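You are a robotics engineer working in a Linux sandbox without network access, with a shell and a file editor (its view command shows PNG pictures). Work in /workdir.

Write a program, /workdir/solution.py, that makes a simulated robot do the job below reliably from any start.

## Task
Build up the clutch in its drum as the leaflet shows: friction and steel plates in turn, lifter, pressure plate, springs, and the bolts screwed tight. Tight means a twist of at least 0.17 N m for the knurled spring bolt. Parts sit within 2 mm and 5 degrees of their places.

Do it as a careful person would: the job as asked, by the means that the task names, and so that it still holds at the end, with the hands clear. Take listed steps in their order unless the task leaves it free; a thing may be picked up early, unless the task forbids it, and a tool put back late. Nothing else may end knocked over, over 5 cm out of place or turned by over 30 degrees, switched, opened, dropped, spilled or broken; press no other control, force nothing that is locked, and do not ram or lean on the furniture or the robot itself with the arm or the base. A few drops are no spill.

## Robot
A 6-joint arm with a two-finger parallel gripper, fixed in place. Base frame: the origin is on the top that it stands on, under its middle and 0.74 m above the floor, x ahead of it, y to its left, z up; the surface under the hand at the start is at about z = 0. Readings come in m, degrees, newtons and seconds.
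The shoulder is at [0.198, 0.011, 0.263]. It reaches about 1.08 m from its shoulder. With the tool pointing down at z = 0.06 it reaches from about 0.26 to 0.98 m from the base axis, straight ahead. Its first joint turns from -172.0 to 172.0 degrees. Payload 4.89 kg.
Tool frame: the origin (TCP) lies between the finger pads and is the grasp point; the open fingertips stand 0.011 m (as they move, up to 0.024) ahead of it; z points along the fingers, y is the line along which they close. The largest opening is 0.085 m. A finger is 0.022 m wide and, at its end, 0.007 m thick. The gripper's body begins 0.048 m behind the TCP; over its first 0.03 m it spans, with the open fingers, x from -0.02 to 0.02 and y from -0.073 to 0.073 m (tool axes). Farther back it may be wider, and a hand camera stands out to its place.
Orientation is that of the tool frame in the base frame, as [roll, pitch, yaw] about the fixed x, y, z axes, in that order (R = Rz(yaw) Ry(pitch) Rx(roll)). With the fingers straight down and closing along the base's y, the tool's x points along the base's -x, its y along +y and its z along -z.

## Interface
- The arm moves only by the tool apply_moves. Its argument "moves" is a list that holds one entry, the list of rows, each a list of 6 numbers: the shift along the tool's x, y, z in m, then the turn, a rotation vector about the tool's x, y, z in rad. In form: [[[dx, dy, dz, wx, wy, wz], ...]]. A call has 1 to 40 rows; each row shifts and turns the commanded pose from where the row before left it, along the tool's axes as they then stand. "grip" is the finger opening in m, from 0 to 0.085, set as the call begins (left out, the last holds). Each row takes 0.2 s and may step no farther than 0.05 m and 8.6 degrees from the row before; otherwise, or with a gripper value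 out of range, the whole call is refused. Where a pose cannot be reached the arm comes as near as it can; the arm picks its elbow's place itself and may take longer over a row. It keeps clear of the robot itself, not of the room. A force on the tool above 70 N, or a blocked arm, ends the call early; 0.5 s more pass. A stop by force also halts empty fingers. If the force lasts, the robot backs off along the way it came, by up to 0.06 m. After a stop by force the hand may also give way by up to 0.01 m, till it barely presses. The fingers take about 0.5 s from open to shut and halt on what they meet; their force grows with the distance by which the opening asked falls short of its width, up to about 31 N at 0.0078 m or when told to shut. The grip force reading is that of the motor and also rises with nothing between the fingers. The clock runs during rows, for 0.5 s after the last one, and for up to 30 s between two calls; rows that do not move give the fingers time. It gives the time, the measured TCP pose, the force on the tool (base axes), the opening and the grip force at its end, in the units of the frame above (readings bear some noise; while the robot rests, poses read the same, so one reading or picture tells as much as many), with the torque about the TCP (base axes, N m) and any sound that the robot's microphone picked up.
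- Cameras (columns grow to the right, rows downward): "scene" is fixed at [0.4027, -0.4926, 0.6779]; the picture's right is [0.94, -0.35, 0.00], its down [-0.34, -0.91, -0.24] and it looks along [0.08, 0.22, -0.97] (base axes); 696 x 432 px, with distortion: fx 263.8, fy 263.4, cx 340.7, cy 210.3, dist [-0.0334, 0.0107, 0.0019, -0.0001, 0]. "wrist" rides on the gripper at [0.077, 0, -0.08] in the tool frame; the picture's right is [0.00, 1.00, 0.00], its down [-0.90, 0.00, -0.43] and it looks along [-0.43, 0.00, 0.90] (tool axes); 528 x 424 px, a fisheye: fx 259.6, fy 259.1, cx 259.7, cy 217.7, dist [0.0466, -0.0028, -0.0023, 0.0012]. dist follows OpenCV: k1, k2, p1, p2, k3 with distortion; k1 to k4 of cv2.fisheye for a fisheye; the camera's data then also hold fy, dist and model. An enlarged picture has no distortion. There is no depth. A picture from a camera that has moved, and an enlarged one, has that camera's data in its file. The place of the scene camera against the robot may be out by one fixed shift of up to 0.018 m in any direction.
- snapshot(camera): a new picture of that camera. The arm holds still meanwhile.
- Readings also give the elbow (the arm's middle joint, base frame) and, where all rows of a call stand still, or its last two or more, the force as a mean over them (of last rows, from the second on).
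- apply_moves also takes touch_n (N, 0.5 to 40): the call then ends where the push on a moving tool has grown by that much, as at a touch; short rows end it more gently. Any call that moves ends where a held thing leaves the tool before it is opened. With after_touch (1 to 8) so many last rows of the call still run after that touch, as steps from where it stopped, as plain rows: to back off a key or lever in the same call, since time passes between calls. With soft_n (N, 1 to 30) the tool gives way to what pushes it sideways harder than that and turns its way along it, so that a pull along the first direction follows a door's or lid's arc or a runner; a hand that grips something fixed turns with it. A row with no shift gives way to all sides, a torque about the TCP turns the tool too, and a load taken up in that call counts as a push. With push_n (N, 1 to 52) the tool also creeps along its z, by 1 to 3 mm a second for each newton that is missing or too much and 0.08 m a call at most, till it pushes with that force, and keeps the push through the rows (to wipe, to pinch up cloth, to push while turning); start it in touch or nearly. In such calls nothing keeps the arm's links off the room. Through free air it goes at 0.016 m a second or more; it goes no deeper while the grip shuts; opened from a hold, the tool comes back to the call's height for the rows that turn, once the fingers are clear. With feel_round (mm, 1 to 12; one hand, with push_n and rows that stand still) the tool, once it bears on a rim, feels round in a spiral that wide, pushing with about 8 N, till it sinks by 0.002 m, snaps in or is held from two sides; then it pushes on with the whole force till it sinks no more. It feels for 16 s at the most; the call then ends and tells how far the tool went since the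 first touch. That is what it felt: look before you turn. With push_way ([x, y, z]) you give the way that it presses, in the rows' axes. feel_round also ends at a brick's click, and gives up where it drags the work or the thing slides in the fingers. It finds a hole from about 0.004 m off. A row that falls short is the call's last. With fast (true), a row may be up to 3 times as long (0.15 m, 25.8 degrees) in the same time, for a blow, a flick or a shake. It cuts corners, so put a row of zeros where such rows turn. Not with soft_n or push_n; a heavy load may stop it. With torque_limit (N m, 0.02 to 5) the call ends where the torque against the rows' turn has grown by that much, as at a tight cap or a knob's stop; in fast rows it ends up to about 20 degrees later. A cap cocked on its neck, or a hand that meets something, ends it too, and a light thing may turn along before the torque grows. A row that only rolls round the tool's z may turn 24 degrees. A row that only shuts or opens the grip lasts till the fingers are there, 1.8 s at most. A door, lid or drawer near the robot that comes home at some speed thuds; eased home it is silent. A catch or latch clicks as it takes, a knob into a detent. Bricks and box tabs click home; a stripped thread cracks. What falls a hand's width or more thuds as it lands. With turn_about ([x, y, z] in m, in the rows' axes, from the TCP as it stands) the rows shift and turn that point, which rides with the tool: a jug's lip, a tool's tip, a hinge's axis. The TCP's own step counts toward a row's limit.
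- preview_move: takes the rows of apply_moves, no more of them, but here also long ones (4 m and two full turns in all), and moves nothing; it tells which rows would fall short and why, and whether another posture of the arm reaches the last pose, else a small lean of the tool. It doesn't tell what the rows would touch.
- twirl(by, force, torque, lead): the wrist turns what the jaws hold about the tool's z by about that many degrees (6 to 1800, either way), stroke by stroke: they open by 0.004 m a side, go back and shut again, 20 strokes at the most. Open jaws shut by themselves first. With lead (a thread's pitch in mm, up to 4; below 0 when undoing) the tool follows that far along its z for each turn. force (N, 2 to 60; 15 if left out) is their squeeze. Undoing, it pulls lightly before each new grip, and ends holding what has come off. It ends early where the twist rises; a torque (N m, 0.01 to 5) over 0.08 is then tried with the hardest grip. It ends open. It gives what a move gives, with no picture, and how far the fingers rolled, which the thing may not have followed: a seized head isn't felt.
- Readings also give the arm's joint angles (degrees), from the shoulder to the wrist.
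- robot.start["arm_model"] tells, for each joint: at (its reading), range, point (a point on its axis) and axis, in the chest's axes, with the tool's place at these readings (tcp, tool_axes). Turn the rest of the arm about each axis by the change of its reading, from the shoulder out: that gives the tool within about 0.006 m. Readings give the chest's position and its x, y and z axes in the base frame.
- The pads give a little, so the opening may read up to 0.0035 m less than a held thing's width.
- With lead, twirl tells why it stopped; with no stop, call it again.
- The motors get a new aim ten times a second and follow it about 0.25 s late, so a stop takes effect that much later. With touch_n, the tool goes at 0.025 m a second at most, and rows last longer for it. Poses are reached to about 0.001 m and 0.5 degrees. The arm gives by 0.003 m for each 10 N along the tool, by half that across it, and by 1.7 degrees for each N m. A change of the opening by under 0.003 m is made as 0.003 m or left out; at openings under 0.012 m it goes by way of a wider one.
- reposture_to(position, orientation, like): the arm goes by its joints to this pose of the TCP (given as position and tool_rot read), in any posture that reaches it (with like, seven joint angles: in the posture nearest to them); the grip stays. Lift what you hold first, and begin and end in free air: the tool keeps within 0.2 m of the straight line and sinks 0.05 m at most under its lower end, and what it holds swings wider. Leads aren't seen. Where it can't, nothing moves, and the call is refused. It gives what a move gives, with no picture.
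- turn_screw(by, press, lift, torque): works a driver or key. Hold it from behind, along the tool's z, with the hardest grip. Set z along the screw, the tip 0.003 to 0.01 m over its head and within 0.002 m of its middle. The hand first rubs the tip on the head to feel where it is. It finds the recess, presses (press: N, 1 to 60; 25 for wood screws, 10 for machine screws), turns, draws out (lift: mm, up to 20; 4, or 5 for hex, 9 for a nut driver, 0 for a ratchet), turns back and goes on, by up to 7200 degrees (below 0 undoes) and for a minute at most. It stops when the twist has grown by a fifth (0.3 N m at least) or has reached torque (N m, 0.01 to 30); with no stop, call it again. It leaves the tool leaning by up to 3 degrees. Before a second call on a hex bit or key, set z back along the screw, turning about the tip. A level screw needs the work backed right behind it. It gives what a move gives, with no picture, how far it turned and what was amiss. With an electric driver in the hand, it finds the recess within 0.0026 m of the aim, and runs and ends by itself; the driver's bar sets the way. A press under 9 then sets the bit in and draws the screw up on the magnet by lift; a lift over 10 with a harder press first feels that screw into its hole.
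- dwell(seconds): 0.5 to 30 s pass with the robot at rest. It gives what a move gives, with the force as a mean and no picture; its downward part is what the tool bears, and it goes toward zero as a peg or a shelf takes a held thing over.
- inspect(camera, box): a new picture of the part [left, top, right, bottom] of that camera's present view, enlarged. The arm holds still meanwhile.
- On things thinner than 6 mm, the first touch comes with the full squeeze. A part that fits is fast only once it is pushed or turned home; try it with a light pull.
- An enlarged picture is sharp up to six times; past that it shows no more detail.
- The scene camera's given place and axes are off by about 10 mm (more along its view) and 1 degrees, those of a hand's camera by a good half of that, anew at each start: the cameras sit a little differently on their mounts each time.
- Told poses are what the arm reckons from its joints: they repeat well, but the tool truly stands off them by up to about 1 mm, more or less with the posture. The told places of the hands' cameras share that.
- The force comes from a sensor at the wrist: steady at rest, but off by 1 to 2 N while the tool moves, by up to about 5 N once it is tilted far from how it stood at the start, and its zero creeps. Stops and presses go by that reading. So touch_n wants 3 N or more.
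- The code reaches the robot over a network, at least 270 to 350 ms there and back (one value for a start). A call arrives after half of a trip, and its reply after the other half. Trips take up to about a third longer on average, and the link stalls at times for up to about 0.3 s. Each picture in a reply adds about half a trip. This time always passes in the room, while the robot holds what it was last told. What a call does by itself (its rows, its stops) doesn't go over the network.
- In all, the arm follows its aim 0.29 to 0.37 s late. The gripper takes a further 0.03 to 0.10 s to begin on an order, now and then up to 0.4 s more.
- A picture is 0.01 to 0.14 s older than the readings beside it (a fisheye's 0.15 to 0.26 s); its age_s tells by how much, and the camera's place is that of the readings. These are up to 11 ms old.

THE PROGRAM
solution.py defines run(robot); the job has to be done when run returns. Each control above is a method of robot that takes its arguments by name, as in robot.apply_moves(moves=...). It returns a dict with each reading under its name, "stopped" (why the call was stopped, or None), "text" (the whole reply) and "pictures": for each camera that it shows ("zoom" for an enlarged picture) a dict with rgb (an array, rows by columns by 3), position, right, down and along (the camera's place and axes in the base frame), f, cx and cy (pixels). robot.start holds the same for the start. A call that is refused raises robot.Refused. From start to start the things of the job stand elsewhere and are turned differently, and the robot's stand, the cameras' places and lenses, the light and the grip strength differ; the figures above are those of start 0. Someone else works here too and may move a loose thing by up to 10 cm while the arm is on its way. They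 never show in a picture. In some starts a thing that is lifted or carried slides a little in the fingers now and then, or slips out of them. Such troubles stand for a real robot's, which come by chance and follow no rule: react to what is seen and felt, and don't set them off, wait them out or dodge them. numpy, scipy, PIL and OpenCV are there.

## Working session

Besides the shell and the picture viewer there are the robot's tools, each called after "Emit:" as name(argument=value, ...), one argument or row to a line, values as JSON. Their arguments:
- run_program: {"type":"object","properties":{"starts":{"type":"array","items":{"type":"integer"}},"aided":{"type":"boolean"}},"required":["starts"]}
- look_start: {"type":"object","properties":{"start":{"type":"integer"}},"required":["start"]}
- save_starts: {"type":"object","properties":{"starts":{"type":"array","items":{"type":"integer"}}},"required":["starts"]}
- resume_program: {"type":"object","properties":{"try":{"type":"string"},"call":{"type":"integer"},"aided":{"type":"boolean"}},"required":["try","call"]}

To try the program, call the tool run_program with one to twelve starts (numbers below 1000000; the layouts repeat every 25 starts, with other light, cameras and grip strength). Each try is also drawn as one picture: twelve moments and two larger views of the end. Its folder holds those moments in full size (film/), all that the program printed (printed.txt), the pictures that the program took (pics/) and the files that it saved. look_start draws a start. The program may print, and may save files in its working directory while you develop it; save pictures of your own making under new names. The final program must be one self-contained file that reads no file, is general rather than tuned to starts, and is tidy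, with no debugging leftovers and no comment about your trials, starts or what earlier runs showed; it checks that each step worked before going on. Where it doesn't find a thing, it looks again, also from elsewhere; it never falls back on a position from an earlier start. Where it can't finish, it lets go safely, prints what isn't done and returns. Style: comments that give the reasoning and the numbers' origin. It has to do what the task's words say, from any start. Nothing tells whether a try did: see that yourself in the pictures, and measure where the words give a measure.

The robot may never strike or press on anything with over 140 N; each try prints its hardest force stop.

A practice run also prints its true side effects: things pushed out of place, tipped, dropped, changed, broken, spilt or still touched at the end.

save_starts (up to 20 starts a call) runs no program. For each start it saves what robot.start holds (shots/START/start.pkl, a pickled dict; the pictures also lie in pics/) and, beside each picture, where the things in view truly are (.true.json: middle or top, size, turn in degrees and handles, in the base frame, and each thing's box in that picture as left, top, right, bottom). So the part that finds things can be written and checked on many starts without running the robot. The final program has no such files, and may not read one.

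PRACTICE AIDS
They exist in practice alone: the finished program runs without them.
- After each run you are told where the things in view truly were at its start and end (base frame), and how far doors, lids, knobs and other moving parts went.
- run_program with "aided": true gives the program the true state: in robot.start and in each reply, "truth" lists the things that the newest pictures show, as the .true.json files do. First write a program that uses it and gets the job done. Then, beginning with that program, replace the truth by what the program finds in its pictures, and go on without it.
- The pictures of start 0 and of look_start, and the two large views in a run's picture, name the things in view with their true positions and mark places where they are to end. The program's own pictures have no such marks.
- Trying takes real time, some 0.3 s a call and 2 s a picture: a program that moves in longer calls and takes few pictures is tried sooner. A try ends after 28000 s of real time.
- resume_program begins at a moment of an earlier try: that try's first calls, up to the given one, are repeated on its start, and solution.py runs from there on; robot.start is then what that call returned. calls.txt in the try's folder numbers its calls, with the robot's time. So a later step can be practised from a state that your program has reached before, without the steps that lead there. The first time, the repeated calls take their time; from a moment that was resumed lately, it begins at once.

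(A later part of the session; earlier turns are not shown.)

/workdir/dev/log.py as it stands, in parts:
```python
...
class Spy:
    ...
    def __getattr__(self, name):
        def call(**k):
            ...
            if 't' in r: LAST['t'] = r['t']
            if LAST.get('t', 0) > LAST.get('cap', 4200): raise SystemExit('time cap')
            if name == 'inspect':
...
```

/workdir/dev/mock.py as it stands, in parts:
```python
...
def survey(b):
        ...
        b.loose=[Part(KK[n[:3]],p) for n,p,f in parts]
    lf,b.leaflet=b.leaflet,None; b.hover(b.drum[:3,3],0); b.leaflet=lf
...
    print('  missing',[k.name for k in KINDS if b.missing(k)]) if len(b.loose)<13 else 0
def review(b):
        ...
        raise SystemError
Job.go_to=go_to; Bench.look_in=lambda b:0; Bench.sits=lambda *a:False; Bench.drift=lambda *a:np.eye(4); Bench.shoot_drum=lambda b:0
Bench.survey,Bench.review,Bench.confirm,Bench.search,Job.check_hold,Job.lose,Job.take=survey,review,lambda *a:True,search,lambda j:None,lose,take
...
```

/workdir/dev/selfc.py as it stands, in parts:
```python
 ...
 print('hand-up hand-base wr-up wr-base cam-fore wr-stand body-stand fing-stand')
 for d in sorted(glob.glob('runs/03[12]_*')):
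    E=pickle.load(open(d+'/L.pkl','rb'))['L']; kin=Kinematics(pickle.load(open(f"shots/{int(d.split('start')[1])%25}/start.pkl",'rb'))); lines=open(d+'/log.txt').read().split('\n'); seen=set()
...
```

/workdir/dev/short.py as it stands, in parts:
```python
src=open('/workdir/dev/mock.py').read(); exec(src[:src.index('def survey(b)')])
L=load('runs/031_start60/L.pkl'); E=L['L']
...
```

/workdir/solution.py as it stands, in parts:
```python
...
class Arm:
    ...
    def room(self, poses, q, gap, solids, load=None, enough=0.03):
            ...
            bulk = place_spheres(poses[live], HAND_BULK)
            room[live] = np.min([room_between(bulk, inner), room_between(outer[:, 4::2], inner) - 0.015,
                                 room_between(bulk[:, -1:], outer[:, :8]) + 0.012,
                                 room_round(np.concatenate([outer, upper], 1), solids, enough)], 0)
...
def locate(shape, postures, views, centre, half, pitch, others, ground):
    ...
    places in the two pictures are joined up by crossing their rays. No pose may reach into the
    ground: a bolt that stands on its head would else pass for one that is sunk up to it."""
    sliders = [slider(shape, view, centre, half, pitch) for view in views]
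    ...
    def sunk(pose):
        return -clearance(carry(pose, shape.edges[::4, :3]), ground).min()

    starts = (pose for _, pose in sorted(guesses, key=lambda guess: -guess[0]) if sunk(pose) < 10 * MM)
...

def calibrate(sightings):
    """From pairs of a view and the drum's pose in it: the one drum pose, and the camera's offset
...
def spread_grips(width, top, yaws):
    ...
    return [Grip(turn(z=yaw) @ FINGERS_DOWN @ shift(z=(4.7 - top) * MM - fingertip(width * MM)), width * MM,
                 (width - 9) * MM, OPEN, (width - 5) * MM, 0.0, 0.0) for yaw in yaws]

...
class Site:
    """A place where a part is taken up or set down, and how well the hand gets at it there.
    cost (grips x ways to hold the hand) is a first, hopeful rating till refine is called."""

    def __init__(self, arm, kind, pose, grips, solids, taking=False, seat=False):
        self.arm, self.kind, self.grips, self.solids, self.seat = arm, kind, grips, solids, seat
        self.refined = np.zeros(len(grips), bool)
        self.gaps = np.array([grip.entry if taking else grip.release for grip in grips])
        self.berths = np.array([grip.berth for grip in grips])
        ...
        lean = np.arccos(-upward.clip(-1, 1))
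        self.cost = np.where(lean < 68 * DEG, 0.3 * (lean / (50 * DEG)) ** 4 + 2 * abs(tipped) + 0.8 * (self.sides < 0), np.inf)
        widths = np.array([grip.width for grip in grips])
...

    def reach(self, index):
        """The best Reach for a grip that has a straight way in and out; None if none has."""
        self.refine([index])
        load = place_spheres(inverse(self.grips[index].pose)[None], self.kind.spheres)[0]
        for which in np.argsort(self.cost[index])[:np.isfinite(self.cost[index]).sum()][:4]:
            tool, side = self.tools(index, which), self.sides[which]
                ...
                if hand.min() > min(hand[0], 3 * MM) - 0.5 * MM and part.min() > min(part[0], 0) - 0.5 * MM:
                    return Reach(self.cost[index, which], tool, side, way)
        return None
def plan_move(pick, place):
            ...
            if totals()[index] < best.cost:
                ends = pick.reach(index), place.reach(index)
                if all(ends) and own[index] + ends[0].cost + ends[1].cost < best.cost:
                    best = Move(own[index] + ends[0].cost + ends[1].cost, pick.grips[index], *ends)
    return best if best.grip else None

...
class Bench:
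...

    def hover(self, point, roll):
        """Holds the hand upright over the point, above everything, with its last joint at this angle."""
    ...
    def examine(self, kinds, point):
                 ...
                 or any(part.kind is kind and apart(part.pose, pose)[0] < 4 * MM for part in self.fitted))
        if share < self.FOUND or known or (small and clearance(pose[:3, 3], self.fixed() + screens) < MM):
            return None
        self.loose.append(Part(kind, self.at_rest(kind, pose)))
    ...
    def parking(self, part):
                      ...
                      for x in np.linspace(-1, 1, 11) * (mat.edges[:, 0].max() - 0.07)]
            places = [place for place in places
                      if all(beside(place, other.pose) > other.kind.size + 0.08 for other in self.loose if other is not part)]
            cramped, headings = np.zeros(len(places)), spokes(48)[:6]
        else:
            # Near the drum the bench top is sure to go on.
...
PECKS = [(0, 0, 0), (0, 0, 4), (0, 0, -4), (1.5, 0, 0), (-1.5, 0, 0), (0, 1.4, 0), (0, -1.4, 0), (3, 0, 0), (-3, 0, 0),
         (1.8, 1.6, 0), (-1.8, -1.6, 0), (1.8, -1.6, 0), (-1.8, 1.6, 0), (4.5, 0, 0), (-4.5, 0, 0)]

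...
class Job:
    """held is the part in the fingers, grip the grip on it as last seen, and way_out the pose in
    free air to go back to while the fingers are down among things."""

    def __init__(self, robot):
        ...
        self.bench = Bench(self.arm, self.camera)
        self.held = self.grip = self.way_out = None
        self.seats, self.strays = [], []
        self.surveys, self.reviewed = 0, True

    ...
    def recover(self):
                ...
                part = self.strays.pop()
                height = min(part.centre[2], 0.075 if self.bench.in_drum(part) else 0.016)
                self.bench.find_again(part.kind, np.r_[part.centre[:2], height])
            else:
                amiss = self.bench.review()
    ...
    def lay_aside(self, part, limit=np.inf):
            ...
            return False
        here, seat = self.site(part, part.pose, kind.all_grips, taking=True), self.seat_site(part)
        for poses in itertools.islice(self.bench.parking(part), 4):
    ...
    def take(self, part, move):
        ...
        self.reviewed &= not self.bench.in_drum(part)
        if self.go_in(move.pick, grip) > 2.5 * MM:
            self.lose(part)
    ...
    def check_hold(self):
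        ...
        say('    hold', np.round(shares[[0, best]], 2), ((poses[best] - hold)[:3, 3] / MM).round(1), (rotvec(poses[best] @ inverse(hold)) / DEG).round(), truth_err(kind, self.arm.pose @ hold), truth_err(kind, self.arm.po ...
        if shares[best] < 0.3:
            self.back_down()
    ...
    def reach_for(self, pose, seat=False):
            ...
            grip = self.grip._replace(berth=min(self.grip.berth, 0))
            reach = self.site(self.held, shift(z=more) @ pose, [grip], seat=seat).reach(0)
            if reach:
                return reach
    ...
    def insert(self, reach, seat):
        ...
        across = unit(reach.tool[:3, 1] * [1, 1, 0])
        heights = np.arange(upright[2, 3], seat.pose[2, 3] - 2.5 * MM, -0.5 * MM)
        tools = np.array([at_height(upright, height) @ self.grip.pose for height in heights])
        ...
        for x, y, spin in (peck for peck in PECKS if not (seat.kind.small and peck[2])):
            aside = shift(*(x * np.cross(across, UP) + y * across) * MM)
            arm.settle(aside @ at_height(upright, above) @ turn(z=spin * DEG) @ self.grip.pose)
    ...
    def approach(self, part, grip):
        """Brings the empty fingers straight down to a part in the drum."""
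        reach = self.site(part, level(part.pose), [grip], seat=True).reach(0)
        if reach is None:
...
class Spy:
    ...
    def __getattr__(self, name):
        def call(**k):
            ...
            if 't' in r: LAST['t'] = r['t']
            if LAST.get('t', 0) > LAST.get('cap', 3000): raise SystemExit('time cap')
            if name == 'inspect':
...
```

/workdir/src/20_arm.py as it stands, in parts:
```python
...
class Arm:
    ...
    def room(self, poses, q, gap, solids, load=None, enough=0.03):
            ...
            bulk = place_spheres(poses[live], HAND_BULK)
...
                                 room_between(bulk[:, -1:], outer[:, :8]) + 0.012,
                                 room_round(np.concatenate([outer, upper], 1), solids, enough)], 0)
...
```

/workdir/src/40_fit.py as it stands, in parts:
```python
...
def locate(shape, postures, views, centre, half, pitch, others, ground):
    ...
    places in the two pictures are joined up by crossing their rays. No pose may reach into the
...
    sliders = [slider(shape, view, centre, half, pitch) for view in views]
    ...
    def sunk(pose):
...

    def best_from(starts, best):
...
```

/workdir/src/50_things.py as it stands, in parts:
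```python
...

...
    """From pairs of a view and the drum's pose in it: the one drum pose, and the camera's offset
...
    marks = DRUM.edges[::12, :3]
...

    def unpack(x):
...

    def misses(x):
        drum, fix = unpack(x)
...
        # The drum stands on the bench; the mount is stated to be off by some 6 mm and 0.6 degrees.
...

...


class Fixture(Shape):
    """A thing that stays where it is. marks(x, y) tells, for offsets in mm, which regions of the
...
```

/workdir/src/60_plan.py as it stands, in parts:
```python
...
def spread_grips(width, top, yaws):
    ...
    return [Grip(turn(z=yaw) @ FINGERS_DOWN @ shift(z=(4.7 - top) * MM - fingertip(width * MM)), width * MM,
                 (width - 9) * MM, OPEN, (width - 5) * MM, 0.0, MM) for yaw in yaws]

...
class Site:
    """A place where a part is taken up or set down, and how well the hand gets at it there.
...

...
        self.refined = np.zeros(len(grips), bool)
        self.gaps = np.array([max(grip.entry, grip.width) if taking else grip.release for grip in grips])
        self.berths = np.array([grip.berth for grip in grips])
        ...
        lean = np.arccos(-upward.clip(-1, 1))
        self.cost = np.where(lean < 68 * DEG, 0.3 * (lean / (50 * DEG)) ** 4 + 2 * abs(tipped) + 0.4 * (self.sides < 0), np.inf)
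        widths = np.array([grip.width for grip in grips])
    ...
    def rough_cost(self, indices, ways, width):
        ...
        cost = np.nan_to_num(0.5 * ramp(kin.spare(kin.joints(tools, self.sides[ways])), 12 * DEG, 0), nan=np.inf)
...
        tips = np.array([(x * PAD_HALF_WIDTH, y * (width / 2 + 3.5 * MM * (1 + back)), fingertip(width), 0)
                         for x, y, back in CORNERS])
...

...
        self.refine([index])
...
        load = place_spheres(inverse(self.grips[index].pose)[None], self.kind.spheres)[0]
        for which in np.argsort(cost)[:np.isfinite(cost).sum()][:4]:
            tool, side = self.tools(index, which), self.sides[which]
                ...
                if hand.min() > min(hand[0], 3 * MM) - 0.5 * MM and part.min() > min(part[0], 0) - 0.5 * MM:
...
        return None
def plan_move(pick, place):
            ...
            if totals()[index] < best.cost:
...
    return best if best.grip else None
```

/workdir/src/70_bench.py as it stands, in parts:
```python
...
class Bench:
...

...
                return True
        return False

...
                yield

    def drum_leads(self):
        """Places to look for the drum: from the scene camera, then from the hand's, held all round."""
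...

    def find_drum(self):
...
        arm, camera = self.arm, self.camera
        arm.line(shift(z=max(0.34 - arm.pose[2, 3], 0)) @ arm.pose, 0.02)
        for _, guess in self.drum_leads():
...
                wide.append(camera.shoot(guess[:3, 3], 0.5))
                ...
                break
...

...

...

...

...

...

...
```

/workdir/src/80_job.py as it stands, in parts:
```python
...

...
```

```bash
cd /workdir && cat /tmp/b1.txt; python - <<'EOF'
import sys; sys.path.insert(0,'dev')
from sub import *
# self-clearance
sub('20','''            room[live] = np.min([room_between(bulk, inner), room_between(outer[:, 4::2], inner) - 0.015,
''','''            room[live] = np.min([room_between(np.concatenate([bulk[:, 4:7], outer[:, 4::2]], 1), inner) - 0.015,
                                 room_between(bulk, inner) - 0.005,
''')
# locate
sub('40','''        return -clearance(carry(pose, shape.edges[::4, :3]), ground).min()
''','''        middle = clearance(pose[:3, 3], others if shape.barrels else []) - 6 * MM
        return -min(clearance(carry(pose, shape.edges[::4, :3]), ground).min(), middle[0])
''')
sub('40','''    ground: a bolt that stands on its head would else pass for one that is sunk up to it."""''','''    ground: a bolt that stands on its head would else pass for one that is sunk up to it. Nor may a
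    small part's middle lie within one of the others."""''')
# calibration
cut('50','def calibrate(sightings):','class Fixture(Shape):','''def calibrate(rounds):
    """From pairs of a view and the drum's pose in it: the one drum pose, and the camera's offset
    from its told place on the mount, that explain them all. Within a round of such pairs only the
    last joint has turned, so the arm is off its told pose by the same shift throughout."""
    marks = DRUM.edges[::12, :3]
    first = level(rounds[0][0][1])

    def unpack(x):
        return shift(*x[:3] * MM) @ first @ turn(z=x[3] * DEG), shift(*x[4:7] * MM) @ turn(*x[7:10] * DEG)

    def misses(x):
        drum, fix = unpack(x)
        seen = [view.project(carry(drum, marks) + off * MM, view.told @ fix) - view.project(carry(pose, marks))
                for pairs, off in zip(rounds, x[10:].reshape(-1, 3)) for view, pose in pairs]
        # The drum stands on the bench; the mount is stated to be off by some 6 mm and 0.6 degrees.
        return np.r_[np.ravel(seen), drum[2, 3] / (0.2 * MM), x[4:7] / 6, x[7:10] / 0.6, x[10:] / 0.3]

    return unpack(least_squares(misses, np.zeros(10 + 3 * len(rounds)), loss="soft_l1", f_scale=2.0).x)


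''')
cut('70','    def hover(self, point, roll):','    def drum_leads(self):','''    def hover(self, point, roll, height=0.34):
        """Holds the hand upright over the point, with its last joint at this angle."""
        arm, pose = self.arm, shift(*point[:2], height) @ FINGERS_DOWN
        for side, half_turn in itertools.product((1, -1), spokes(2)):
            q = np.c_[arm.kin.joints(pose @ half_turn, side)[:, :5], roll]
            goal = arm.kin.poses(q)
            if arm.room(goal, q, OPEN, self.fixed()) > 0.01 and arm.travel(goal[0], side, self.fixed(), OPEN):
                return True
        return False

    def turn_over(self, point, height):
        """Yields each time that the hand hovers over the point, turned another way."""
        for roll in np.sign(self.arm.q[5] or 1) * np.array([135, 45, -45, -135]) * DEG:
            if self.hover(point, roll, height):
                yield

''')
cut('70','    def find_drum(self):','    def find_leaflet(self, views):','''    def find_drum(self):
        """Finds the drum and the leaflet. Seeing the drum with the hand turned four ways, from two
        heights, and then from three sides also tells where the camera truly sits on its mount."""
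        arm, camera = self.arm, self.camera
        arm.line(shift(z=max(0.34 - arm.pose[2, 3], 0)) @ arm.pose, 0.02)
        for _, guess in self.drum_leads():
            wide, high = [], []
            for _ in self.turn_over(guess[:3, 3], 0.34):
                wide.append(camera.shoot(guess[:3, 3], 0.5))
                view = camera.shoot(guess[:3, 3] + 0.03 * UP, 0.14)
                share, pose = sight_drum(view, guess)
                high += [(view, pose)] * int(share > self.FOUND)
            if len(high) > 1:
                break
        else:
            raise Trouble("the drum was not found")
        self.drum, camera.fix = calibrate([high])
        for view in wide:
            view.pose = view.told @ camera.fix
        self.find_leaflet(wide)
        middle = self.drum[:3, 3] + 0.075 * UP
        low = [pair for _ in self.turn_over(middle, 0.15) for pair in self.sighting()]
        sides = [self.sighting() for heading in compass(3)
                 if camera.go_see(middle, 0.2, self.fixed(), slanted(heading, 24 * DEG))]
        self.drum, camera.fix = calibrate([high, low] + sides)

    def shoot_drum(self):
        return self.camera.shoot(self.drum[:3, 3] + 0.03 * UP, 0.12)

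    def sighting(self):
        """A new view and the drum's pose in it, as a list that is empty if the drum does not show well."""
        view = self.shoot_drum()
        pose = fit(DRUM, self.drum, [view], 4 * MM, (5, 5, 5, 1, 1, 1))
        return [(view, pose)] * int(support(DRUM, pose, [view]) > self.FOUND)

    def drift(self, view, screens=()):
        """How the drum seems shifted in this picture: in each posture, the arm is off its told pose
        by a millimetre or so in another direction."""
        screens = [*screens, *(solid for part in self.fitted + self.loose for solid in part.solids)]
        pose = fit(DRUM, self.drum, [view], 2.5 * MM, (1.2, 1.2, 0.5, 0.1, 0.1, 0.3), screens)
        way = np.subtract(*(carry(at, BASKET_TOP * MM * UP)[:2] for at in (pose, self.drum)))
        say('    drift', (way / MM).round(1), round(support(DRUM, pose, [view], screens), 2))
        return shift(*way * (np.linalg.norm(way) < 3 * MM and support(DRUM, pose, [view], screens) > 0.65))

''')
sub('70','''            views.append(self.camera.shoot(middle, 0.078))
''','''            views.append(self.camera.shoot(middle, 0.078))
            views[-1].pose = inverse(self.drift(views[-1])) @ views[-1].pose
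''')
sub('70','''        if share < self.FOUND or known or (small and clearance(pose[:3, 3], self.fixed() + screens) < MM):
''','''        # The lifter has so few edges that a plate's rim or a socket can show 0.6 of them.
        if share < (0.68 if kind is LIFTER else self.FOUND) or known or (small and clearance(pose[:3, 3], self.fixed()) < MM):
''')
sub('70','''            places = [place for place in places
                      if all(beside(place, other.pose) > other.kind.size + 0.08 for other in self.loose if other is not part)]
            cramped, headings = np.zeros(len(places)), spokes(48)[:6]
''','''            taken = np.vstack([carry(other.pose, other.kind.spheres[:, :3]) for other in self.loose if other is not part]
                              + [self.drum[:3, 3]])
            room = np.array([np.linalg.norm((taken - place[:3, 3])[:, :2], axis=1).min() - kind.size for place in places])
            cramped, headings = np.where(room > 4 * MM, ramp(room, 0.012, 0), np.inf), spokes(48)[:6]
''')
sub('70','''            self.gather(list(self.sweep(cells[np.linalg.norm(cells - point, axis=1) < 0.17])))
''','''            self.gather(list(self.sweep(cells[np.linalg.norm(cells - point, axis=1) < 0.17])))
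''')
# sites
sub('60','(width - 5) * MM, 0.0, 0.0) for yaw in yaws]','(width - 5) * MM, 0.0, MM) for yaw in yaws]')
sub('60','''    cost (grips x ways to hold the hand) is a first, hopeful rating till refine is called."""

    def __init__(self, arm, kind, pose, grips, solids, taking=False, seat=False):
        self.arm, self.kind, self.grips, self.solids, self.seat = arm, kind, grips, solids, seat
''','''    cost (grips x ways to hold the hand) is a first, hopeful rating till refine is called. Reaches
    like those that have failed cost more. At a seat, the only way in and out is the upright one."""

    def __init__(self, arm, kind, pose, grips, solids, failed, taking=False, seat=False):
        self.arm, self.kind, self.grips, self.solids, self.failed, self.seat = arm, kind, grips, solids, failed, seat
''')
sub('60','[grip.entry if taking else grip.release for grip in grips]','[max(grip.entry, grip.width) if taking else grip.release for grip in grips]')
sub('60','0.8 * (self.sides < 0)','0.4 * (self.sides < 0)')
sub('60','''        tips = np.array([(x * PAD_HALF_WIDTH,''','''        for failed in self.failed:
            here = (np.linalg.norm((tools - failed.tool)[:, :3, 3], axis=1) < 0.02) & (self.sides[ways] == failed.side)
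            cost += 0.6 * here * sum(ramp(tools[:, :3, axis] @ failed.tool[:3, axis], 0.85, 1) for axis in (0, 2))
        tips = np.array([(x * PAD_HALF_WIDTH,''')
sub('60','''    def reach(self, index):
        """The best Reach for a grip that has a straight way in and out; None if none has."""
        self.refine([index])
''','''    def reach(self, index, wished_side=0):
        """The best Reach for a grip that has a straight way in and out; None if none has. To change
        its side the wrist is held high and level, from where a load that slips would fall far."""
        self.refine([index])
        cost = self.cost[index] + 0.9 * (self.sides == -wished_side)
''')
sub('60','np.argsort(self.cost[index])[:np.isfinite(self.cost[index]).sum()][:4]','np.argsort(cost)[:np.isfinite(cost).sum()][:4]')
sub('60','return Reach(self.cost[index, which], tool, side, way)','return Reach(cost[which], tool, side, way)')
sub('60','''                ends = pick.reach(index), place.reach(index)
                if all(ends) and own[index] + ends[0].cost + ends[1].cost < best.cost:
                    best = Move(own[index] + ends[0].cost + ends[1].cost, pick.grips[index], *ends)
''','''                there = place.reach(index)
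                here = there and pick.reach(index, there.side)
                if here and own[index] + here.cost + there.cost < best.cost:
                    best = Move(own[index] + here.cost + there.cost, pick.grips[index], here, there)
''')
# job
sub('80','(-1.8, 1.6, 0), (4.5, 0, 0), (-4.5, 0, 0)]','(-1.8, 1.6, 0), (4.5, 0, 0), (-4.5, 0, 0),\n         (0, 2.8, 0), (0, -2.8, 0)]')
sub('80','''    free air to go back to while the fingers are down among things."""''','''    free air to go back to while the fingers are down among things. reach is the one in use."""''')
sub('80','''        self.held = self.grip = self.way_out = None
        self.seats, self.strays = [], []
''','''        self.held = self.grip = self.way_out = self.reach = None
        self.seats, self.strays, self.failed = [], [], []
''')
sub('80','''                if isinstance(trouble, Slipped) and self.held:
                    self.lose(self.held)
''','''                if isinstance(trouble, Slipped) and self.held:
                    self.lose(self.held)
                elif self.reach:
                    self.failed.append(self.reach)
''')
sub('80','''        self.recover()
        for seat in self.empty_seats()[:1]:''','''        self.reach = None
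        self.recover()
        for seat in self.empty_seats()[:1]:''')
sub('80','''                height = min(part.centre[2], 0.075 if self.bench.in_drum(part) else 0.016)
                self.bench.find_again(part.kind, np.r_[part.centre[:2], height])
''','''                height = min(part.centre[2], self.seat_for(part).drop if self.bench.in_drum(part) else 0.016)
                self.bench.find_again(part.kind, np.r_[part.centre[:2], height])
                # A part that stays unseen might lie in the drum, in the way of the next one.
                self.bench.search([] if self.strays else [part.kind])
''')
cut('80','    def site(self, part, pose, grips, **role):','        # Whatever else has fallen','''    def seat_for(self, part):
        return next(seat for seat in self.empty_seats() if seat.kind is part.kind)

    def site(self, part, pose, grips, **role):
        return Site(self.arm, part.kind, pose, grips, self.bench.solids(part), self.failed, **role)

    def own_site(self, part, grips):
        return self.site(part, part.pose, grips, taking=True, seat=self.bench.in_drum(part))

    def seat_site(self, part):
        seat = self.seat_for(part)
        return self.site(part, at_height(seat.pose, seat.drop), part.kind.grips, seat=True)

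    def plan(self, part):
        return plan_move(self.own_site(part, part.kind.grips), self.seat_site(part))

    def fill(self, seat):
        """Fits the handiest part for this seat, or does what makes that possible."""
        bench, kind = self.bench, seat.kind
        # A part may be in its place after all; on the three posts, in any order.
        for empty, part in itertools.product(self.empty_seats() if kind in (SPRING, BOLT) else [seat], bench.loose):
            if part.kind is empty.kind and part.kind.agrees(part.pose, empty.pose):
                return self.note_fitted(part, empty)
        parts = [part for part in bench.loose if part.kind is kind]
        for part in parts:
            if kind is STEEL and beside(part.pose, seat.pose) < 4 * MM and part.centre[2] < seat.drop:
                self.coax(part, seat)
                return self.note_fitted(part, seat)
''')
sub('80','here, seat = self.site(part, part.pose, kind.all_grips, taking=True), self.seat_site(part)','here, seat = self.own_site(part, kind.all_grips), self.seat_site(part)')
sub('80','''                for part in parts:
                    self.lose(part)
''','''                for part in dict.fromkeys(parts + neighbours):
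                    self.lose(part)
''')
cut('80','''        if self.go_in(move.pick, grip) > 2.5 * MM:''','''        # The fingers centre the part''','''        arrived, rise = self.go_in(move.pick, grip) < 2.5 * MM, 0
        if arrived and grip.squeeze:
            arm.rest(4, grip.width - 1.5 * MM)
            met = arm.feel((move.pick.tool - arm.pose)[2, 3] * UP, step=0.7 * MM)
            arrived = (arm.pose - move.pick.tool)[2, 3] < (1 if met else 1.8) * MM
            rise = fingertip(grip.width) - fingertip(OPEN)
        if not arrived:
            self.lose(part)
            arm.rest(4, grip.entry)
            raise Trouble(f"the fingers met something on the way to a {name}")
''')
sub('80','''        if not self.arm.travel(shift(*reach.way * RUN_IN)''','''        self.reach = reach
        if not self.arm.travel(shift(*reach.way * RUN_IN)''')
sub('80','''        if shares[best] < 0.3:''','''        if shares[best] < (0.3 if kind.small else 0.55):''')
sub('80','[grip], seat=seat).reach(0)\n            if reach:','[grip], seat=seat).reach(0, self.arm.side)\n            if reach:')
sub('80','''        upright = reach.tool @ inverse(self.grip.pose)
''','''        upright = reach.tool @ inverse(self.grip.pose)
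        drift = self.bench.drift(self.bench.shoot_drum(), seat.kind.shape.at(self.in_hand()))
''')
sub('80','''        heights = np.arange(upright[2, 3], seat.pose[2, 3] - 2.5 * MM, -0.5 * MM)''','''        # The part may have slid up in the fingers unseen, so the way goes on below the seat.
        heights = np.arange(upright[2, 3], seat.pose[2, 3] - 8 * MM, -0.5 * MM)''')
sub('80','aside = shift(*(x * np.cross(across, UP) + y * across) * MM)','aside = drift @ shift(*(x * np.cross(across, UP) + y * across) * MM)')
sub('80','[grip], seat=True).reach(0)','[grip], seat=True).reach(0, self.arm.side)')
sub('dev/log.py',"LAST.get('cap', 3000)","LAST.get('cap', 4200)")
sub('dev/mock.py',"Bench.sits=lambda *a:False","Bench.sits=lambda *a:False; Bench.drift=lambda *a:np.eye(4); Bench.shoot_drum=lambda b:0")
sub('dev/mock.py',"b.leaflet=lf\n","b.leaflet=lf\n    OUT.append(f'low{[int(b.arm.side) for _ in b.turn_over(b.drum[:3,3],0.15)]}')\n")
EOF
export OMP_NUM_THREADS=1; (python dev/mock.py runs/032_start{85,54,63,56,73,71} > /tmp/m1.txt 2>&1 &); timeout 550 python dev/mock.py runs/031_start62 runs/032_start{72,58,74,59,70,53}; cat /tmp/m1.txt
```

```text
bolt
 exam 103 mm [0.1 0.3 0.7 1.3 2.4 3.4] deg [0.  0.  0.  0.4 1.9 4. ] sup [0.62 0.73 0.85 0.91 0.93 0.96] [('58:155', array([3.4, 0.4, 0.8])), ('58:163', array([3.1, 2.4, 0.8])), '74:109none']
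runs/031_start62 undone 0 t 1344 flips 2 cpu 16 MB 132 low[1, 1, 1, 1]
runs/032_start72 undone 0 t 1467 flips 4 cpu 39 MB 138 low[1, 1, 1, 1] | *ste(217 -62 15 t0) 2.9 w13 6/6 | *bol(422 -465 12 t90) 0.6 w24 10/10
runs/032_start58 undone 0 t 1491 flips 2 cpu 95 MB 151 low[1, 1, 1, 1] | *lif(325 173 11 t110) 1.6 w21 20/20 | lif(69 369 10 t110) 2.9 w21 60/50 | *spr(375 291 20 t89) 3.5 w30 1/15 | bol(387 -36 12 t90) 2.7 w24 30/60 | *bol(229 286 23 t91) 1.1 w24 9/10 | *bol(199 377 14 t90) 0.7 w24 10/10
runs/032_start74 undone 0 t 1395 flips 0 cpu 31 MB 152 low[1, 1, 1, 1] | *ste(277 898 15 t0) 1.7 w13 6/6 | *spr(174 394 8 t90) 0.6 w16 10/10
runs/032_start59 undone 0 t 1390 flips 0 cpu 22 MB 152 low[1, 1, 1, 1] | *ste(903 515 15 t0) 2.3 w13 10/10 | *ste(772 621 15 t0) 1.6 w13 6/6
runs/032_start70 undone 0 t 1410 flips 2 cpu 57 MB 154 low[1, 1, 1, 1] | *ste(167 913 15 t0) 1.6 w13 6/6 | *ste(334 893 15 t0) 1.7 w13 6/6 | spr(127 342 8 t90) 3.2 w16 30/60
runs/032_start53 undone 0 t 1358 flips 0 cpu 25 MB 154 low[1, 1, 1, 1] | *bol(107 182 12 t90) 1.1 w24 40/40
runs/032_start85 undone 0 t 1428 flips 2 cpu 35 MB 141 low[1, 1, 1, 1] | *ste(237 -60 15 t0) 2.8 w13 6/6 | *lif(487 -653 30 t0) 1.0 w12 20/20
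runs/032_start54 undone 0 t 1400 flips 4 cpu 19 MB 141 low[1, 1, 1, 1] | *ste(230 85 15 t0) 2.8 w13 6/6 | spr(661 -320 16 t90) 2.6 w16 30/60
```

```bash
cd /workdir && export OMP_NUM_THREADS=1; timeout 500 python dev/mock.py runs/031_start{50,51,52,55,61,64,66,67,68,69} runs/030_start{7,15}; cat /tmp/m1.txt
```

```text
runs/031_start50 undone 0 t 1473 flips 0 cpu 74 MB 154 low[1, 1, 1, 1] | *ste(935 -319 15 t0) 1.7 w13 6/6 | *lif(544 -402 10 t110) 1.2 w12 0/0 | lif(600 -45 10 t110) 2.7 w21 60/50 | *spr(54 -249 8 t90) 2.8 w16 40/40 | *bol(397 -182 12 t90) 1.6 w24 18/10
runs/031_start51 undone 0 t 1380 flips 0 cpu 50 MB 154 low[1, 1, 1, 1] | *ste(963 -353 15 t0) 1.8 w13 10/10 | spr(179 -330 7 t83) 2.6 w16 37/60 | bol(199 -255 20 t90) 3.4 w24 61/30
runs/031_start52 undone 0 t 1356 flips 2 cpu 25 MB 154 low[1, 1, 1, 1]
runs/031_start55 undone 0 t 1415 flips 0 cpu 33 MB 154 low[1, 1, 1, 1] | *lif(416 396 10 t110) 2.1 w8 10/10 | lif(40 579 10 t110) 2.6 w21 60/50 | *bol(105 135 12 t90) 3.5 w24 61/60
runs/031_start61 undone 0 t 1399 flips 2 cpu 39 MB 154 low[1, 1, 1, 1] | *spr(946 -127 8 t90) 3.0 w16 50/50 | *spr(775 -396 16 t90) 0.8 w16 10/10
runs/031_start64 undone 0 t 1378 flips 2 cpu 66 MB 154 low[1, 1, 1, 1] | spr(563 -232 17 t90) 2.8 w16 42/50 | *spr(655 -158 17 t90) 3.8 w30 0/0
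runs/031_start66 undone 0 t 1477 flips 2 cpu 46 MB 154 low[1, 1, 1, 1] | *ste(994 -330 15 t0) 2.7 w13 14/14 | *ste(997 -162 15 t0) 1.5 w13 0/0 | *bol(195 -180 12 t90) 1.9 w24 40/40
runs/031_start67 undone 0 t 1454 flips 0 cpu 43 MB 154 low[1, 1, 1, 1] | *ste(917 431 15 t0) 1.7 w13 6/6 | *spr(529 46 8 t90) 1.9 w16 15/0 | *spr(526 144 16 t90) 4.0 w16 22/10
runs/031_start68 undone 0 t 1404 flips 0 cpu 66 MB 154 low[1, 1, 1, 1] | *lif(279 333 10 t110) 1.5 w12 0/0 | lif(75 430 10 t110) 2.7 w21 60/50 | spr(218 483 15 t58) 2.8 w16 25/50 | *bol(472 103 12 t90) 0.6 w24 0/0
runs/031_start69 undone 0 t 1341 flips 2 cpu 18 MB 154 low[1, 1, 1, 1]
runs/030_start7 undone 0 t 1427 flips 4 cpu 24 MB 157 low[1, 1, 1, 1] | *ste(238 -25 15 t0) 3.0 w13 6/6 | *bol(647 -89 22 t90) 3.3 w33 0/0
runs/032_start85 undone 0 t 1428 flips 2 cpu 35 MB 141 low[1, 1, 1, 1] | *ste(237 -60 15 t0) 2.8 w13 6/6 | *lif(487 -653 30 t0) 1.0 w12 20/20
runs/032_start54 undone 0 t 1400 flips 4 cpu 19 MB 141 low[1, 1, 1, 1] | *ste(230 85 15 t0) 2.8 w13 6/6 | spr(661 -320 16 t90) 2.6 w16 30/60
Setback: no way to take hold of a spring.
Setback: no way to take hold of a spring.
Setback: no way to take hold of a spring.
Setback: no way to take hold of a spring.
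Setback: no way to take hold of a spring.
Setback: no way to take hold of a spring.
Setback: no way to take hold of a spring.
Setback: no way to take hold of a spring.
Setback: no way to take hold of a spring.
Setback: no way to take hold of a spring.
runs/032_start63 undone 7 t 513 flips 4 cpu 272 MB 158 low[-1, -1, -1, -1] | *lif(368 -116 19 t0) 1.0 w12 10/10
runs/032_start56 undone 0 t 1383 flips 2 cpu 25 MB 158 low[1, 1, 1, 1] | *lif(813 -179 18 t90) 2.2 w8 10/10 | lif(354 -255 10 t110) 2.6 w21 60/50
runs/032_start73 undone 0 t 1509 flips 0 cpu 42 MB 158 low[1, 1, 1, 1] | *ste(954 -243 15 t0) 1.6 w13 0/0 | *ste(920 -407 15 t0) 1.7 w13 6/6 | *lif(350 -514 10 t110) 1.7 w21 0/0 | lif(628 -90 10 t110) 2.7 w21 60/50 | *bol(286 -41 12 t90) 1.0 w24 40/40 | *bol(498 -243 21 t90) 1.8 w24 10/10
runs/032_start71 undone 0 t 1382 flips 2 cpu 23 MB 158 low[1, 1, 1, 1] | *bol(911 226 12 t90) 0.6 w24 0/0
```

```bash
cd /workdir && export OMP_NUM_THREADS=1; grep -A9 "take spring(1[67]" runs/030_start13/log.txt | cut -c1-200 | head -24; grep -A7 "take spring(1[67]" runs/032_start63/log.txt | cut -c1-200 | head -30; grep "take spring(1[67]" runs/032_start63/log.txt | cut -c1-200; sed -i "s#runs/03\[12\]_\*#runs/03[012]_*#" dev/selfc.py; python dev/selfc.py 2>&1 | awk 'NR==1 || 1' | cut -c1-150 | head -70
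```

```text
1097 c409 p100 > take spring(169.9 44.6 8.1 y16 t90){err [-0.1  0.6  0.1] y107 t90} Move(3.2 w16 g1.8 <1.3 lean30 cam+0.5 s-1 way1.0> <0.0 lean30 cam+0.5 s1 way1.0>)
1122 c411 p100    . reposture_to  [427.9 427.4 183.3] F [-4.1, -6.5, 4.4] Tz -0.31 gap 85.3  
1136 c414 p101     confirm 0.71 0.4 0.1
1143 c416 p101    . apply_moves  [183.6  44.8  36.5] F [-1.4, -2.8, 2.8] Tz -0.17 gap 35.1  
1154 c422 p101    . apply_moves  [182.7  43.9  31.6] F [-0.7, -2.7, 2.5] Tz -0.15 gap 35.1  
1154 c422 p101 ! take Trouble the fingers met something on the way to a spring
1154 c422 p101 PRINT Setback: the fingers met something on the way to a spring.
1157 c423 p101    . apply_moves  [192.6  45.5  75.5] F [-1.5, -2.7, 2.4] Tz -0.16 gap 35.1  
1157 c423 p101 > find_again spring [169.9  44.6   8.1]
1169 c427 p103   examine [spring] [169.9  44.6   8.1] -> spring(169.8 44.8 8.3 y16 t90){err [-0.2  0.8  0.3] y107 t90}
--
1169 c427 p103 > take spring(169.8 44.8 8.3 y16 t90){err [-0.2  0.8  0.3] y107 t90} Move(3.2 w16 g1.8 <1.3 lean30 cam+0.5 s-1 way1.0> <0.0 lean30 cam+0.5 s1 way1.0>)
1199 c429 p104     confirm 0.75 0.7 0.2
1234 c430 p104    . apply_moves  [183.2  44.5  37. ] F [-0.8, -2.8, 2.6] Tz -0.17 gap 35.6  
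1245 c436 p104    . apply_moves  [182.1  44.9  30.3] F [-1.0, -3.0, 2.3] Tz -0.18 gap 35.6  
1247 c437 p104    . apply_moves {'grip': 0.0} [182.1  44.8  30.4] F [-1.0, -2.9, 2.9] Tz -0.19 gap 17.3  
1251 c438 p104    . apply_moves  [193.   43.5  74. ] F [-0.8, -2.8, 1.9] Tz -0.18 gap 17.3  
1251 c439 p105     hold [0.66 0.52 0.52 0.15] [ 0.5 -0.   0.3] [-0. -0.  0.] {err [ 0.7 -0.3 -0. ] y87 t90} {err [ 0.1 -0.3 -0.1] y87 t90} (180.1 43.7 51.9 y-1 t90)
1251 c439 p105 > put (368.6 -329.3 8.2 y45 t90)
1266 c441 p105    . reposture_to  [484.7 147.  413.1] F [-3.7, -6.8, 4.1] Tz -0.16 gap 16.7  
1273 c443 p106     hold [0.76 0.6  0.6  0.61] [ 0.1 -0.1  0.1] [ 0.  0. -0.] {err [ 0.1  0.2 -0.2] y134 t90} {err [ 0.2  0.1 -0.2] y134 t90} (368.2 -328.9 53.8 y45 t90)
1036 c413 p99 > take spring(169.9 43.8 8.0 y18 t90){err [-0.1 -0.2  0. ] y107 t90} Move(3.3 w16 g1.8 <1.4 lean30 cam+0.5 s-1 way1.0> <0.0 lean30 cam+0.5 s1 way1.0>)
1055 c415 p99    . reposture_to  [505.  346.5 182.9] F [-1.7, -1.7, 6.0] Tz -0.22 gap 85.2  
1066 c418 p100     confirm 0.72 0.7 1.6
1074 c421 p100    . apply_moves  [183.6  43.8  36.7] F [1.1, 1.6, -0.1] Tz 0.12 gap 35.1  
1076 c422 p100    . apply_moves  [182.7  44.2  31.3] F [0.2, 2.5, -0.1] Tz 0.18 gap 35.1  
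1076 c422 p100 ! take Trouble the fingers met something on the way to a spring 
1076 c422 p100 PRINT Setback: the fingers met something on the way to a spring.
1079 c423 p100    . apply_moves  [192.4  46.2  75. ] F [0.8, 1.9, -0.7] Tz 0.13 gap 35.7  
--
1090 c427 p102 > take spring(169.9 44.0 8.0 y18 t90){err [-0.1 -0.   0. ] y107 t90} Move(3.3 w16 g1.8 <1.4 lean30 cam+0.5 s-1 way1.0> <0.0 lean30 cam+0.5 s1 way1.0>)
1108 c429 p103     confirm 0.73 0.4 1.4
1116 c433 p103    . apply_moves  [183.3  43.5  36.4] F [0.6, 2.2, 0.4] Tz 0.15 gap 35.1  
1125 c439 p103    . apply_moves  [181.6  44.1  31.3] F [0.6, 2.0, 0.1] Tz 0.13 gap 35.1  
1125 c439 p103 ! take Trouble the fingers met something on the way to a spring 
1125 c439 p103 PRINT Setback: the fingers met something on the way to a spring.
1129 c440 p103    . apply_moves  [193.9  44.   75.9] F [0.5, 1.8, -0.3] Tz 0.11 gap 35.1  
1129 c440 p103 > find_again spring [169.9  44.    8. ]
--
1140 c444 p105 > take spring(169.7 44.1 8.1 y17 t90){err [-0.3  0.1  0.1] y107 t90} Move(3.3 w16 g1.8 <1.4 lean30 cam+0.5 s-1 way1.0> <0.0 lean30 cam+0.5 s1 way1.0>)
1158 c446 p106     confirm 0.76 0.6 1.2
1162 c447 p106    . apply_moves  [183.3  44.   37.4] F [0.5, 1.5, 0.1] Tz 0.11 gap 35.7  
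1166 c449 p106    . apply_moves  [182.1  44.4  32.2] F [0.4, 1.6, -0.2] Tz 0.12 gap 35.7  
1166 c449 p106 ! take Trouble the fingers met something on the way to a spring 
1166 c449 p106 PRINT Setback: the fingers met something on the way to a spring.
1169 c450 p106    . apply_moves  [194.2  44.3  75.7] F [0.3, 1.7, -0.5] Tz 0.1 gap 35.7  
1169 c450 p106 > find_again spring [169.7  44.1   8.1]
--
1180 c454 p108 > take spring(169.7 43.9 8.0 y-163 t90){err [-0.3 -0.1 -0. ] y107 t90} Move(3.3 w16 g1.8 <1.4 lean30 cam+0.5 s-1 way1.0> <0.0 lean30 cam+0.5 s1 way1.0>)
1197 c456 p109     confirm 0.7 0.6 1.4
1203 c458 p109    . apply_moves  [183.6  43.6  36.5] F [-0.1, 1.9, -0.3] Tz 0.11 gap 34.8  
1036 c413 p99 > take spring(169.9 43.8 8.0 y18 t90){err [-0.1 -0.2  0. ] y107 t90} Move(3.3 w16 g1.8 <1.4 lean30 cam+0.5 s-1 way1.0> <0.0 lean30 cam+0.5 s1 way1.0>)
1090 c427 p102 > take spring(169.9 44.0 8.0 y18 t90){err [-0.1 -0.   0. ] y107 t90} Move(3.3 w16 g1.8 <1.4 lean30 cam+0.5 s-1 way1.0> <0.0 lean30 cam+0.5 s1 way1.0>)
1140 c444 p105 > take spring(169.7 44.1 8.1 y17 t90){err [-0.3  0.1  0.1] y107 t90} Move(3.3 w16 g1.8 <1.4 lean30 cam+0.5 s-1 way1.0> <0.0 lean30 cam+0.5 s1 way1.0>)
1180 c454 p108 > take spring(169.7 43.9 8.0 y-163 t90){err [-0.3 -0.1 -0. ] y107 t90} Move(3.3 w16 g1.8 <1.4 lean30 cam+0.5 s-1 way1.0> <0.0 lean30 cam+0.5 s1 way1.0>)
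1227 c469 p111 > take spring(169.6 44.0 7.9 y18 t90){err [-0.4 -0.  -0.1] y107 t90} Move(3.3 w16 g1.8 <1.5 lean30 cam+0.5 s-1 way1.0> <0.0 lean30 cam+0.5 s1 way1.0>)
1272 c483 p114 > take spring(169.6 44.1 8.0 y18 t90){err [-0.4  0.1  0. ] y107 t90} Move(3.3 w16 g1.8 <1.5 lean30 cam+0.5 s-1 way1.0> <0.0 lean30 cam+0.5 s1 way1.0>)
1318 c497 p117 > take spring(169.7 44.0 8.0 y18 t90){err [-0.3  0.  -0. ] y107 t90} Move(3.3 w16 g1.8 <1.4 lean30 cam+0.5 s-1 way1.0> <0.0 lean30 cam+0.5 s1 way1.0>)
1363 c511 p120 > take spring(169.8 44.1 8.1 y18 t90){err [-0.2  0.1  0.1] y107 t90} Move(3.3 w16 g1.8 <1.4 lean30 cam+0.5 s-1 way1.0> <0.0 lean30 cam+0.5 s1 way1.0>)
1410 c526 p123 > take spring(169.7 43.9 8.0 y18 t90){err [-0.3 -0.1  0. ] y107 t90} Move(3.3 w16 g1.8 <1.4 lean30 cam+0.5 s-1 way1.0> <0.0 lean30 cam+0.5 s1 way1.0>)
1455 c540 p126 > take spring(169.8 44.0 8.0 y18 t90){err [-0.2  0.  -0. ] y107 t90} Move(3.3 w16 g1.8 <1.4 lean30 cam+0.5 s-1 way1.0> <0.0 lean30 cam+0.5 s1 way1.0>)
hand-up hand-base wr-up wr-base cam-fore wr-stand body-stand fing-stand
Traceback (most recent call last):
  File "/workdir/dev/selfc.py", line 9, in <module>
    E=pickle.load(open(d+'/L.pkl','rb'))['L']; kin=Kinematics(pickle.load(open(f"shots/{int(d.split('start')[1])%25}/start.pkl",'rb'))); lines=open(d+
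                  ~~~~^^^^^^^^^^^^^^^^^
FileNotFoundError: [Errno 2] No such file or directory: 'runs/030_start0/L.pkl'
```

```bash
cd /workdir && export OMP_NUM_THREADS=1; sed -i "s#runs/03\[012\]_\*#runs/03[1-9]_*#" dev/selfc.py; python dev/selfc.py 2>&1 | cut -c1-150 | head -50; cat > /tmp/v.py <<'EOF'
exec(open('/workdir/dev/selfc.py').read())
L=load('runs/032_start63/L.pkl'); E=L['L']; e=E[100]; kin=Kinematics(pickle.load(open("shots/13/start.pkl",'rb')))
T=e['tool'].copy(); T[:3,3]=np.array([182.7,44.2,31.3])*MM; q=kin.joints(T,-1); print(T.round(3),(q/DEG).round(),kin.foot,kin.limits/DEG,kin.tool,kin.wrist,kin.offset)
o,u,b=kin.link_spheres(q); h=place_spheres(T[None],HAND_BULK)
for n,x in zip('oubh',(o,u,b,h)): print(n,(x[0]/MM).round().astype(int).tolist())
mont([E[100]['pic']['rgb'],E[101]['pic']['rgb'],E[0]['pic']['rgb']],3,'/tmp/a.png',W=500)
EOF
python /tmp/v.py; ls runs/032_start63 runs/032_start63/film
```

```text
hand-up hand-base wr-up wr-base cam-fore wr-stand body-stand fing-stand
50 116     (62.7 -257.0 26.8 y135 t140) [-93  26 141 139 119 139] [196 144 100 117 141  37  24   4]
50 150     (394.0 -164.7 30.2 y-61 t128) [-22  60 147 240 132  65] [ 66 165  93  59  86  12 169 158]
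52 73     (188.8 -178.5 41.6 y151 t140) [-65  21 143 130 112 151] [183 115  91 109 146 127  34  12]
52 98     (194.2 -285.5 34.7 y-17 t140) [-67  28 133 133 120 -42] [200 195 141 172  19 129  63  54]
55 93     (50.9 326.6 25.4 y137 t130) [ 91  35 125 120 123 -34] [193 211 176 226  14 200 184 163]
55 119     (97.8 151.0 28.6 y104 t120) [ 79  33 145 126 126 -43] [162  47  84 101   5 107  30   6]
62 72     (261.2 2.4 25.6 y-120 t180) [ -41   24  145  -12  -90 -101] [ 27  21  22  23 157 124  56  32]
66 104     (416.3 -141.1 30.7 y-90 t129) [-20  62 147 247 128  19] [ 60 159  83  56  45  11 164 176]
66 114     (272.8 -196.9 38.7 y22 t140) [-42  26 142 147 125 -56] [188 158  97 112   9 120 102  95]
66 119     (202.2 -173.5 30.1 y-138 t160) [ -65   26  138  -10 -109 -107] [ 71  66  64  66 142 118  22   7]
67 128     (310.6 125.3 25.7 y119 t130) [ 37  41 150 181 139 -77] [146 128  56  56   1  50  82  64]
68 104     (64.5 190.8 25.0 y153 t130) [ 95  31 151 150 130 -45] [172  73  47  52  -3  87  37  17]
69 102     (690.0 94.6 26.3 y92 t140) [ 10  50  94 137 129 -80] [195 483 248 400  19 200 200 200]
53 82     (466.3 498.5 25.5 y100 t130) [ 51  60  65  88 125 -36] [157 518 238 534   9 200 200 200]
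53 107     (114.3 187.4 26.8 y35 t140) [ 33  21 148 129  91  -1] [ 91  78  64  78  77 133  36  18]
54 63     (230.0 85.0 28.1 y-96 t180) [-18  23 147 -11 -90 -73] [ 15   7   9   9 141 127  25   3]
56 81     (216.9 124.0 25.2 y58 t180) [ -4  24 145 -11 -90 -61] [ 25  19  20  21 132 120  13   1]
58 165     (223.0 281.3 41.5 y53 t148) [ 21  17 147  12 -74 153] [ 40  26  30  17 155  95  23  92]
63 95     (182.0 129.8 25.6 y92 t130) [ 46  29 147 136 123 -33] [161  75  68  81  15 103  24  16]
63 100 MET (182.7 44.2 31.3 y-0 t150) [ -22   41  136  -31 -101  160] [ 51   4  58  81 136 130  25  23]
70 96     (296.9 98.1 25.4 y95 t130) [ 30  33 145 152 134 -54] [182 125  79  90  -7  99  88  70]
72 66     (211.1 -117.6 34.3 y164 t174) [-74  24 142 -17 -95 -65] [ 38  36  35  40 130 107  14  29]
72 76     (226.8 -232.7 24.7 y3 t180) [-82  30 129 -21 -90 -86] [111 123 105 125 149 116   9  40]
72 121     (88.4 -543.0 27.0 y-89 t140) [-106   50  136  225   79  -13] [103 251 157 157  86   6 148 200]
85 66     (239.3 -59.6 28.2 y143 t180) [-64  22 147 -10 -90 -80] [ 11   2   4   4 146 114  21  40]
[[-0.865 -0.003 -0.502  0.183]
 [-0.003  1.    -0.     0.044]
 [ 0.502  0.002 -0.865  0.031]
 [ 0.     0.     0.     1.   ]] [[ -22.   41.  136.  -31. -101.  160.]] [0.06   0.     0.2631] [[-162.  162.]
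 [ -87.  104.]
 [  16.  153.]
 [ -58.  265.]
 [  18.  140.]
 [-167.  167.]] 0.24208591999999998 0.09994411000000002 0.13406107
o [[325, -110, 389, 50], [328, -111, 340, 50], [330, -111, 291, 50], [332, -112, 242, 50], [334, -113, 194, 50], [321, -146, 194, 55], [337, -107, 194, 55], [353, -68, 194, 55], [369, -28, 194, 55], [386, 11, 194, 55], [410, 0, 179, 55], [375, 15, 200, 55], [339, 30, 220, 55], [304, 44, 241, 55]]
u [[113, 128, 263, 60], [145, 114, 303, 60], [177, 101, 344, 60], [209, 88, 384, 60], [241, 75, 424, 60], [273, 61, 464, 60], [305, 48, 505, 60], [337, 35, 545, 60], [369, 22, 585, 60], [316, -106, 585, 70], [337, -57, 585, 70], [357, -8, 585, 70], [377, 41, 585, 70], [316, -106, 585, 55], [319, -107, 536, 55], [321, -108, 487, 55], [323, -109, 438, 55], [325, -110, 389, 55]]
b [[60, 0, 123, 75], [60, 0, 176, 75], [60, 0, 230, 75], [60, 0, 283, 75], [60, 0, 263, 75], [80, 49, 263, 75], [100, 98, 263, 75], [121, 147, 263, 75]]
h [[188, 9, 40, 36], [188, 79, 40, 36], [213, -1, 83, 42], [213, 89, 83, 42], [240, 44, 114, 58], [266, 44, 168, 58], [293, 44, 222, 58], [162, 44, 155, 34]]
runs/032_start63:
L.pkl
calls.txt
film
film.png
log.txt
pics
png.bin
printed.txt
solution.py

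runs/032_start63/film:
00_0s.png
01_42s.png
02_88s.png
03_153s.png
04_229s.png
05_354s.png
06_493s.png
07_683s.png
08_938s.png
09_1110s.png
10_1312s.png
11_1506s.png
```

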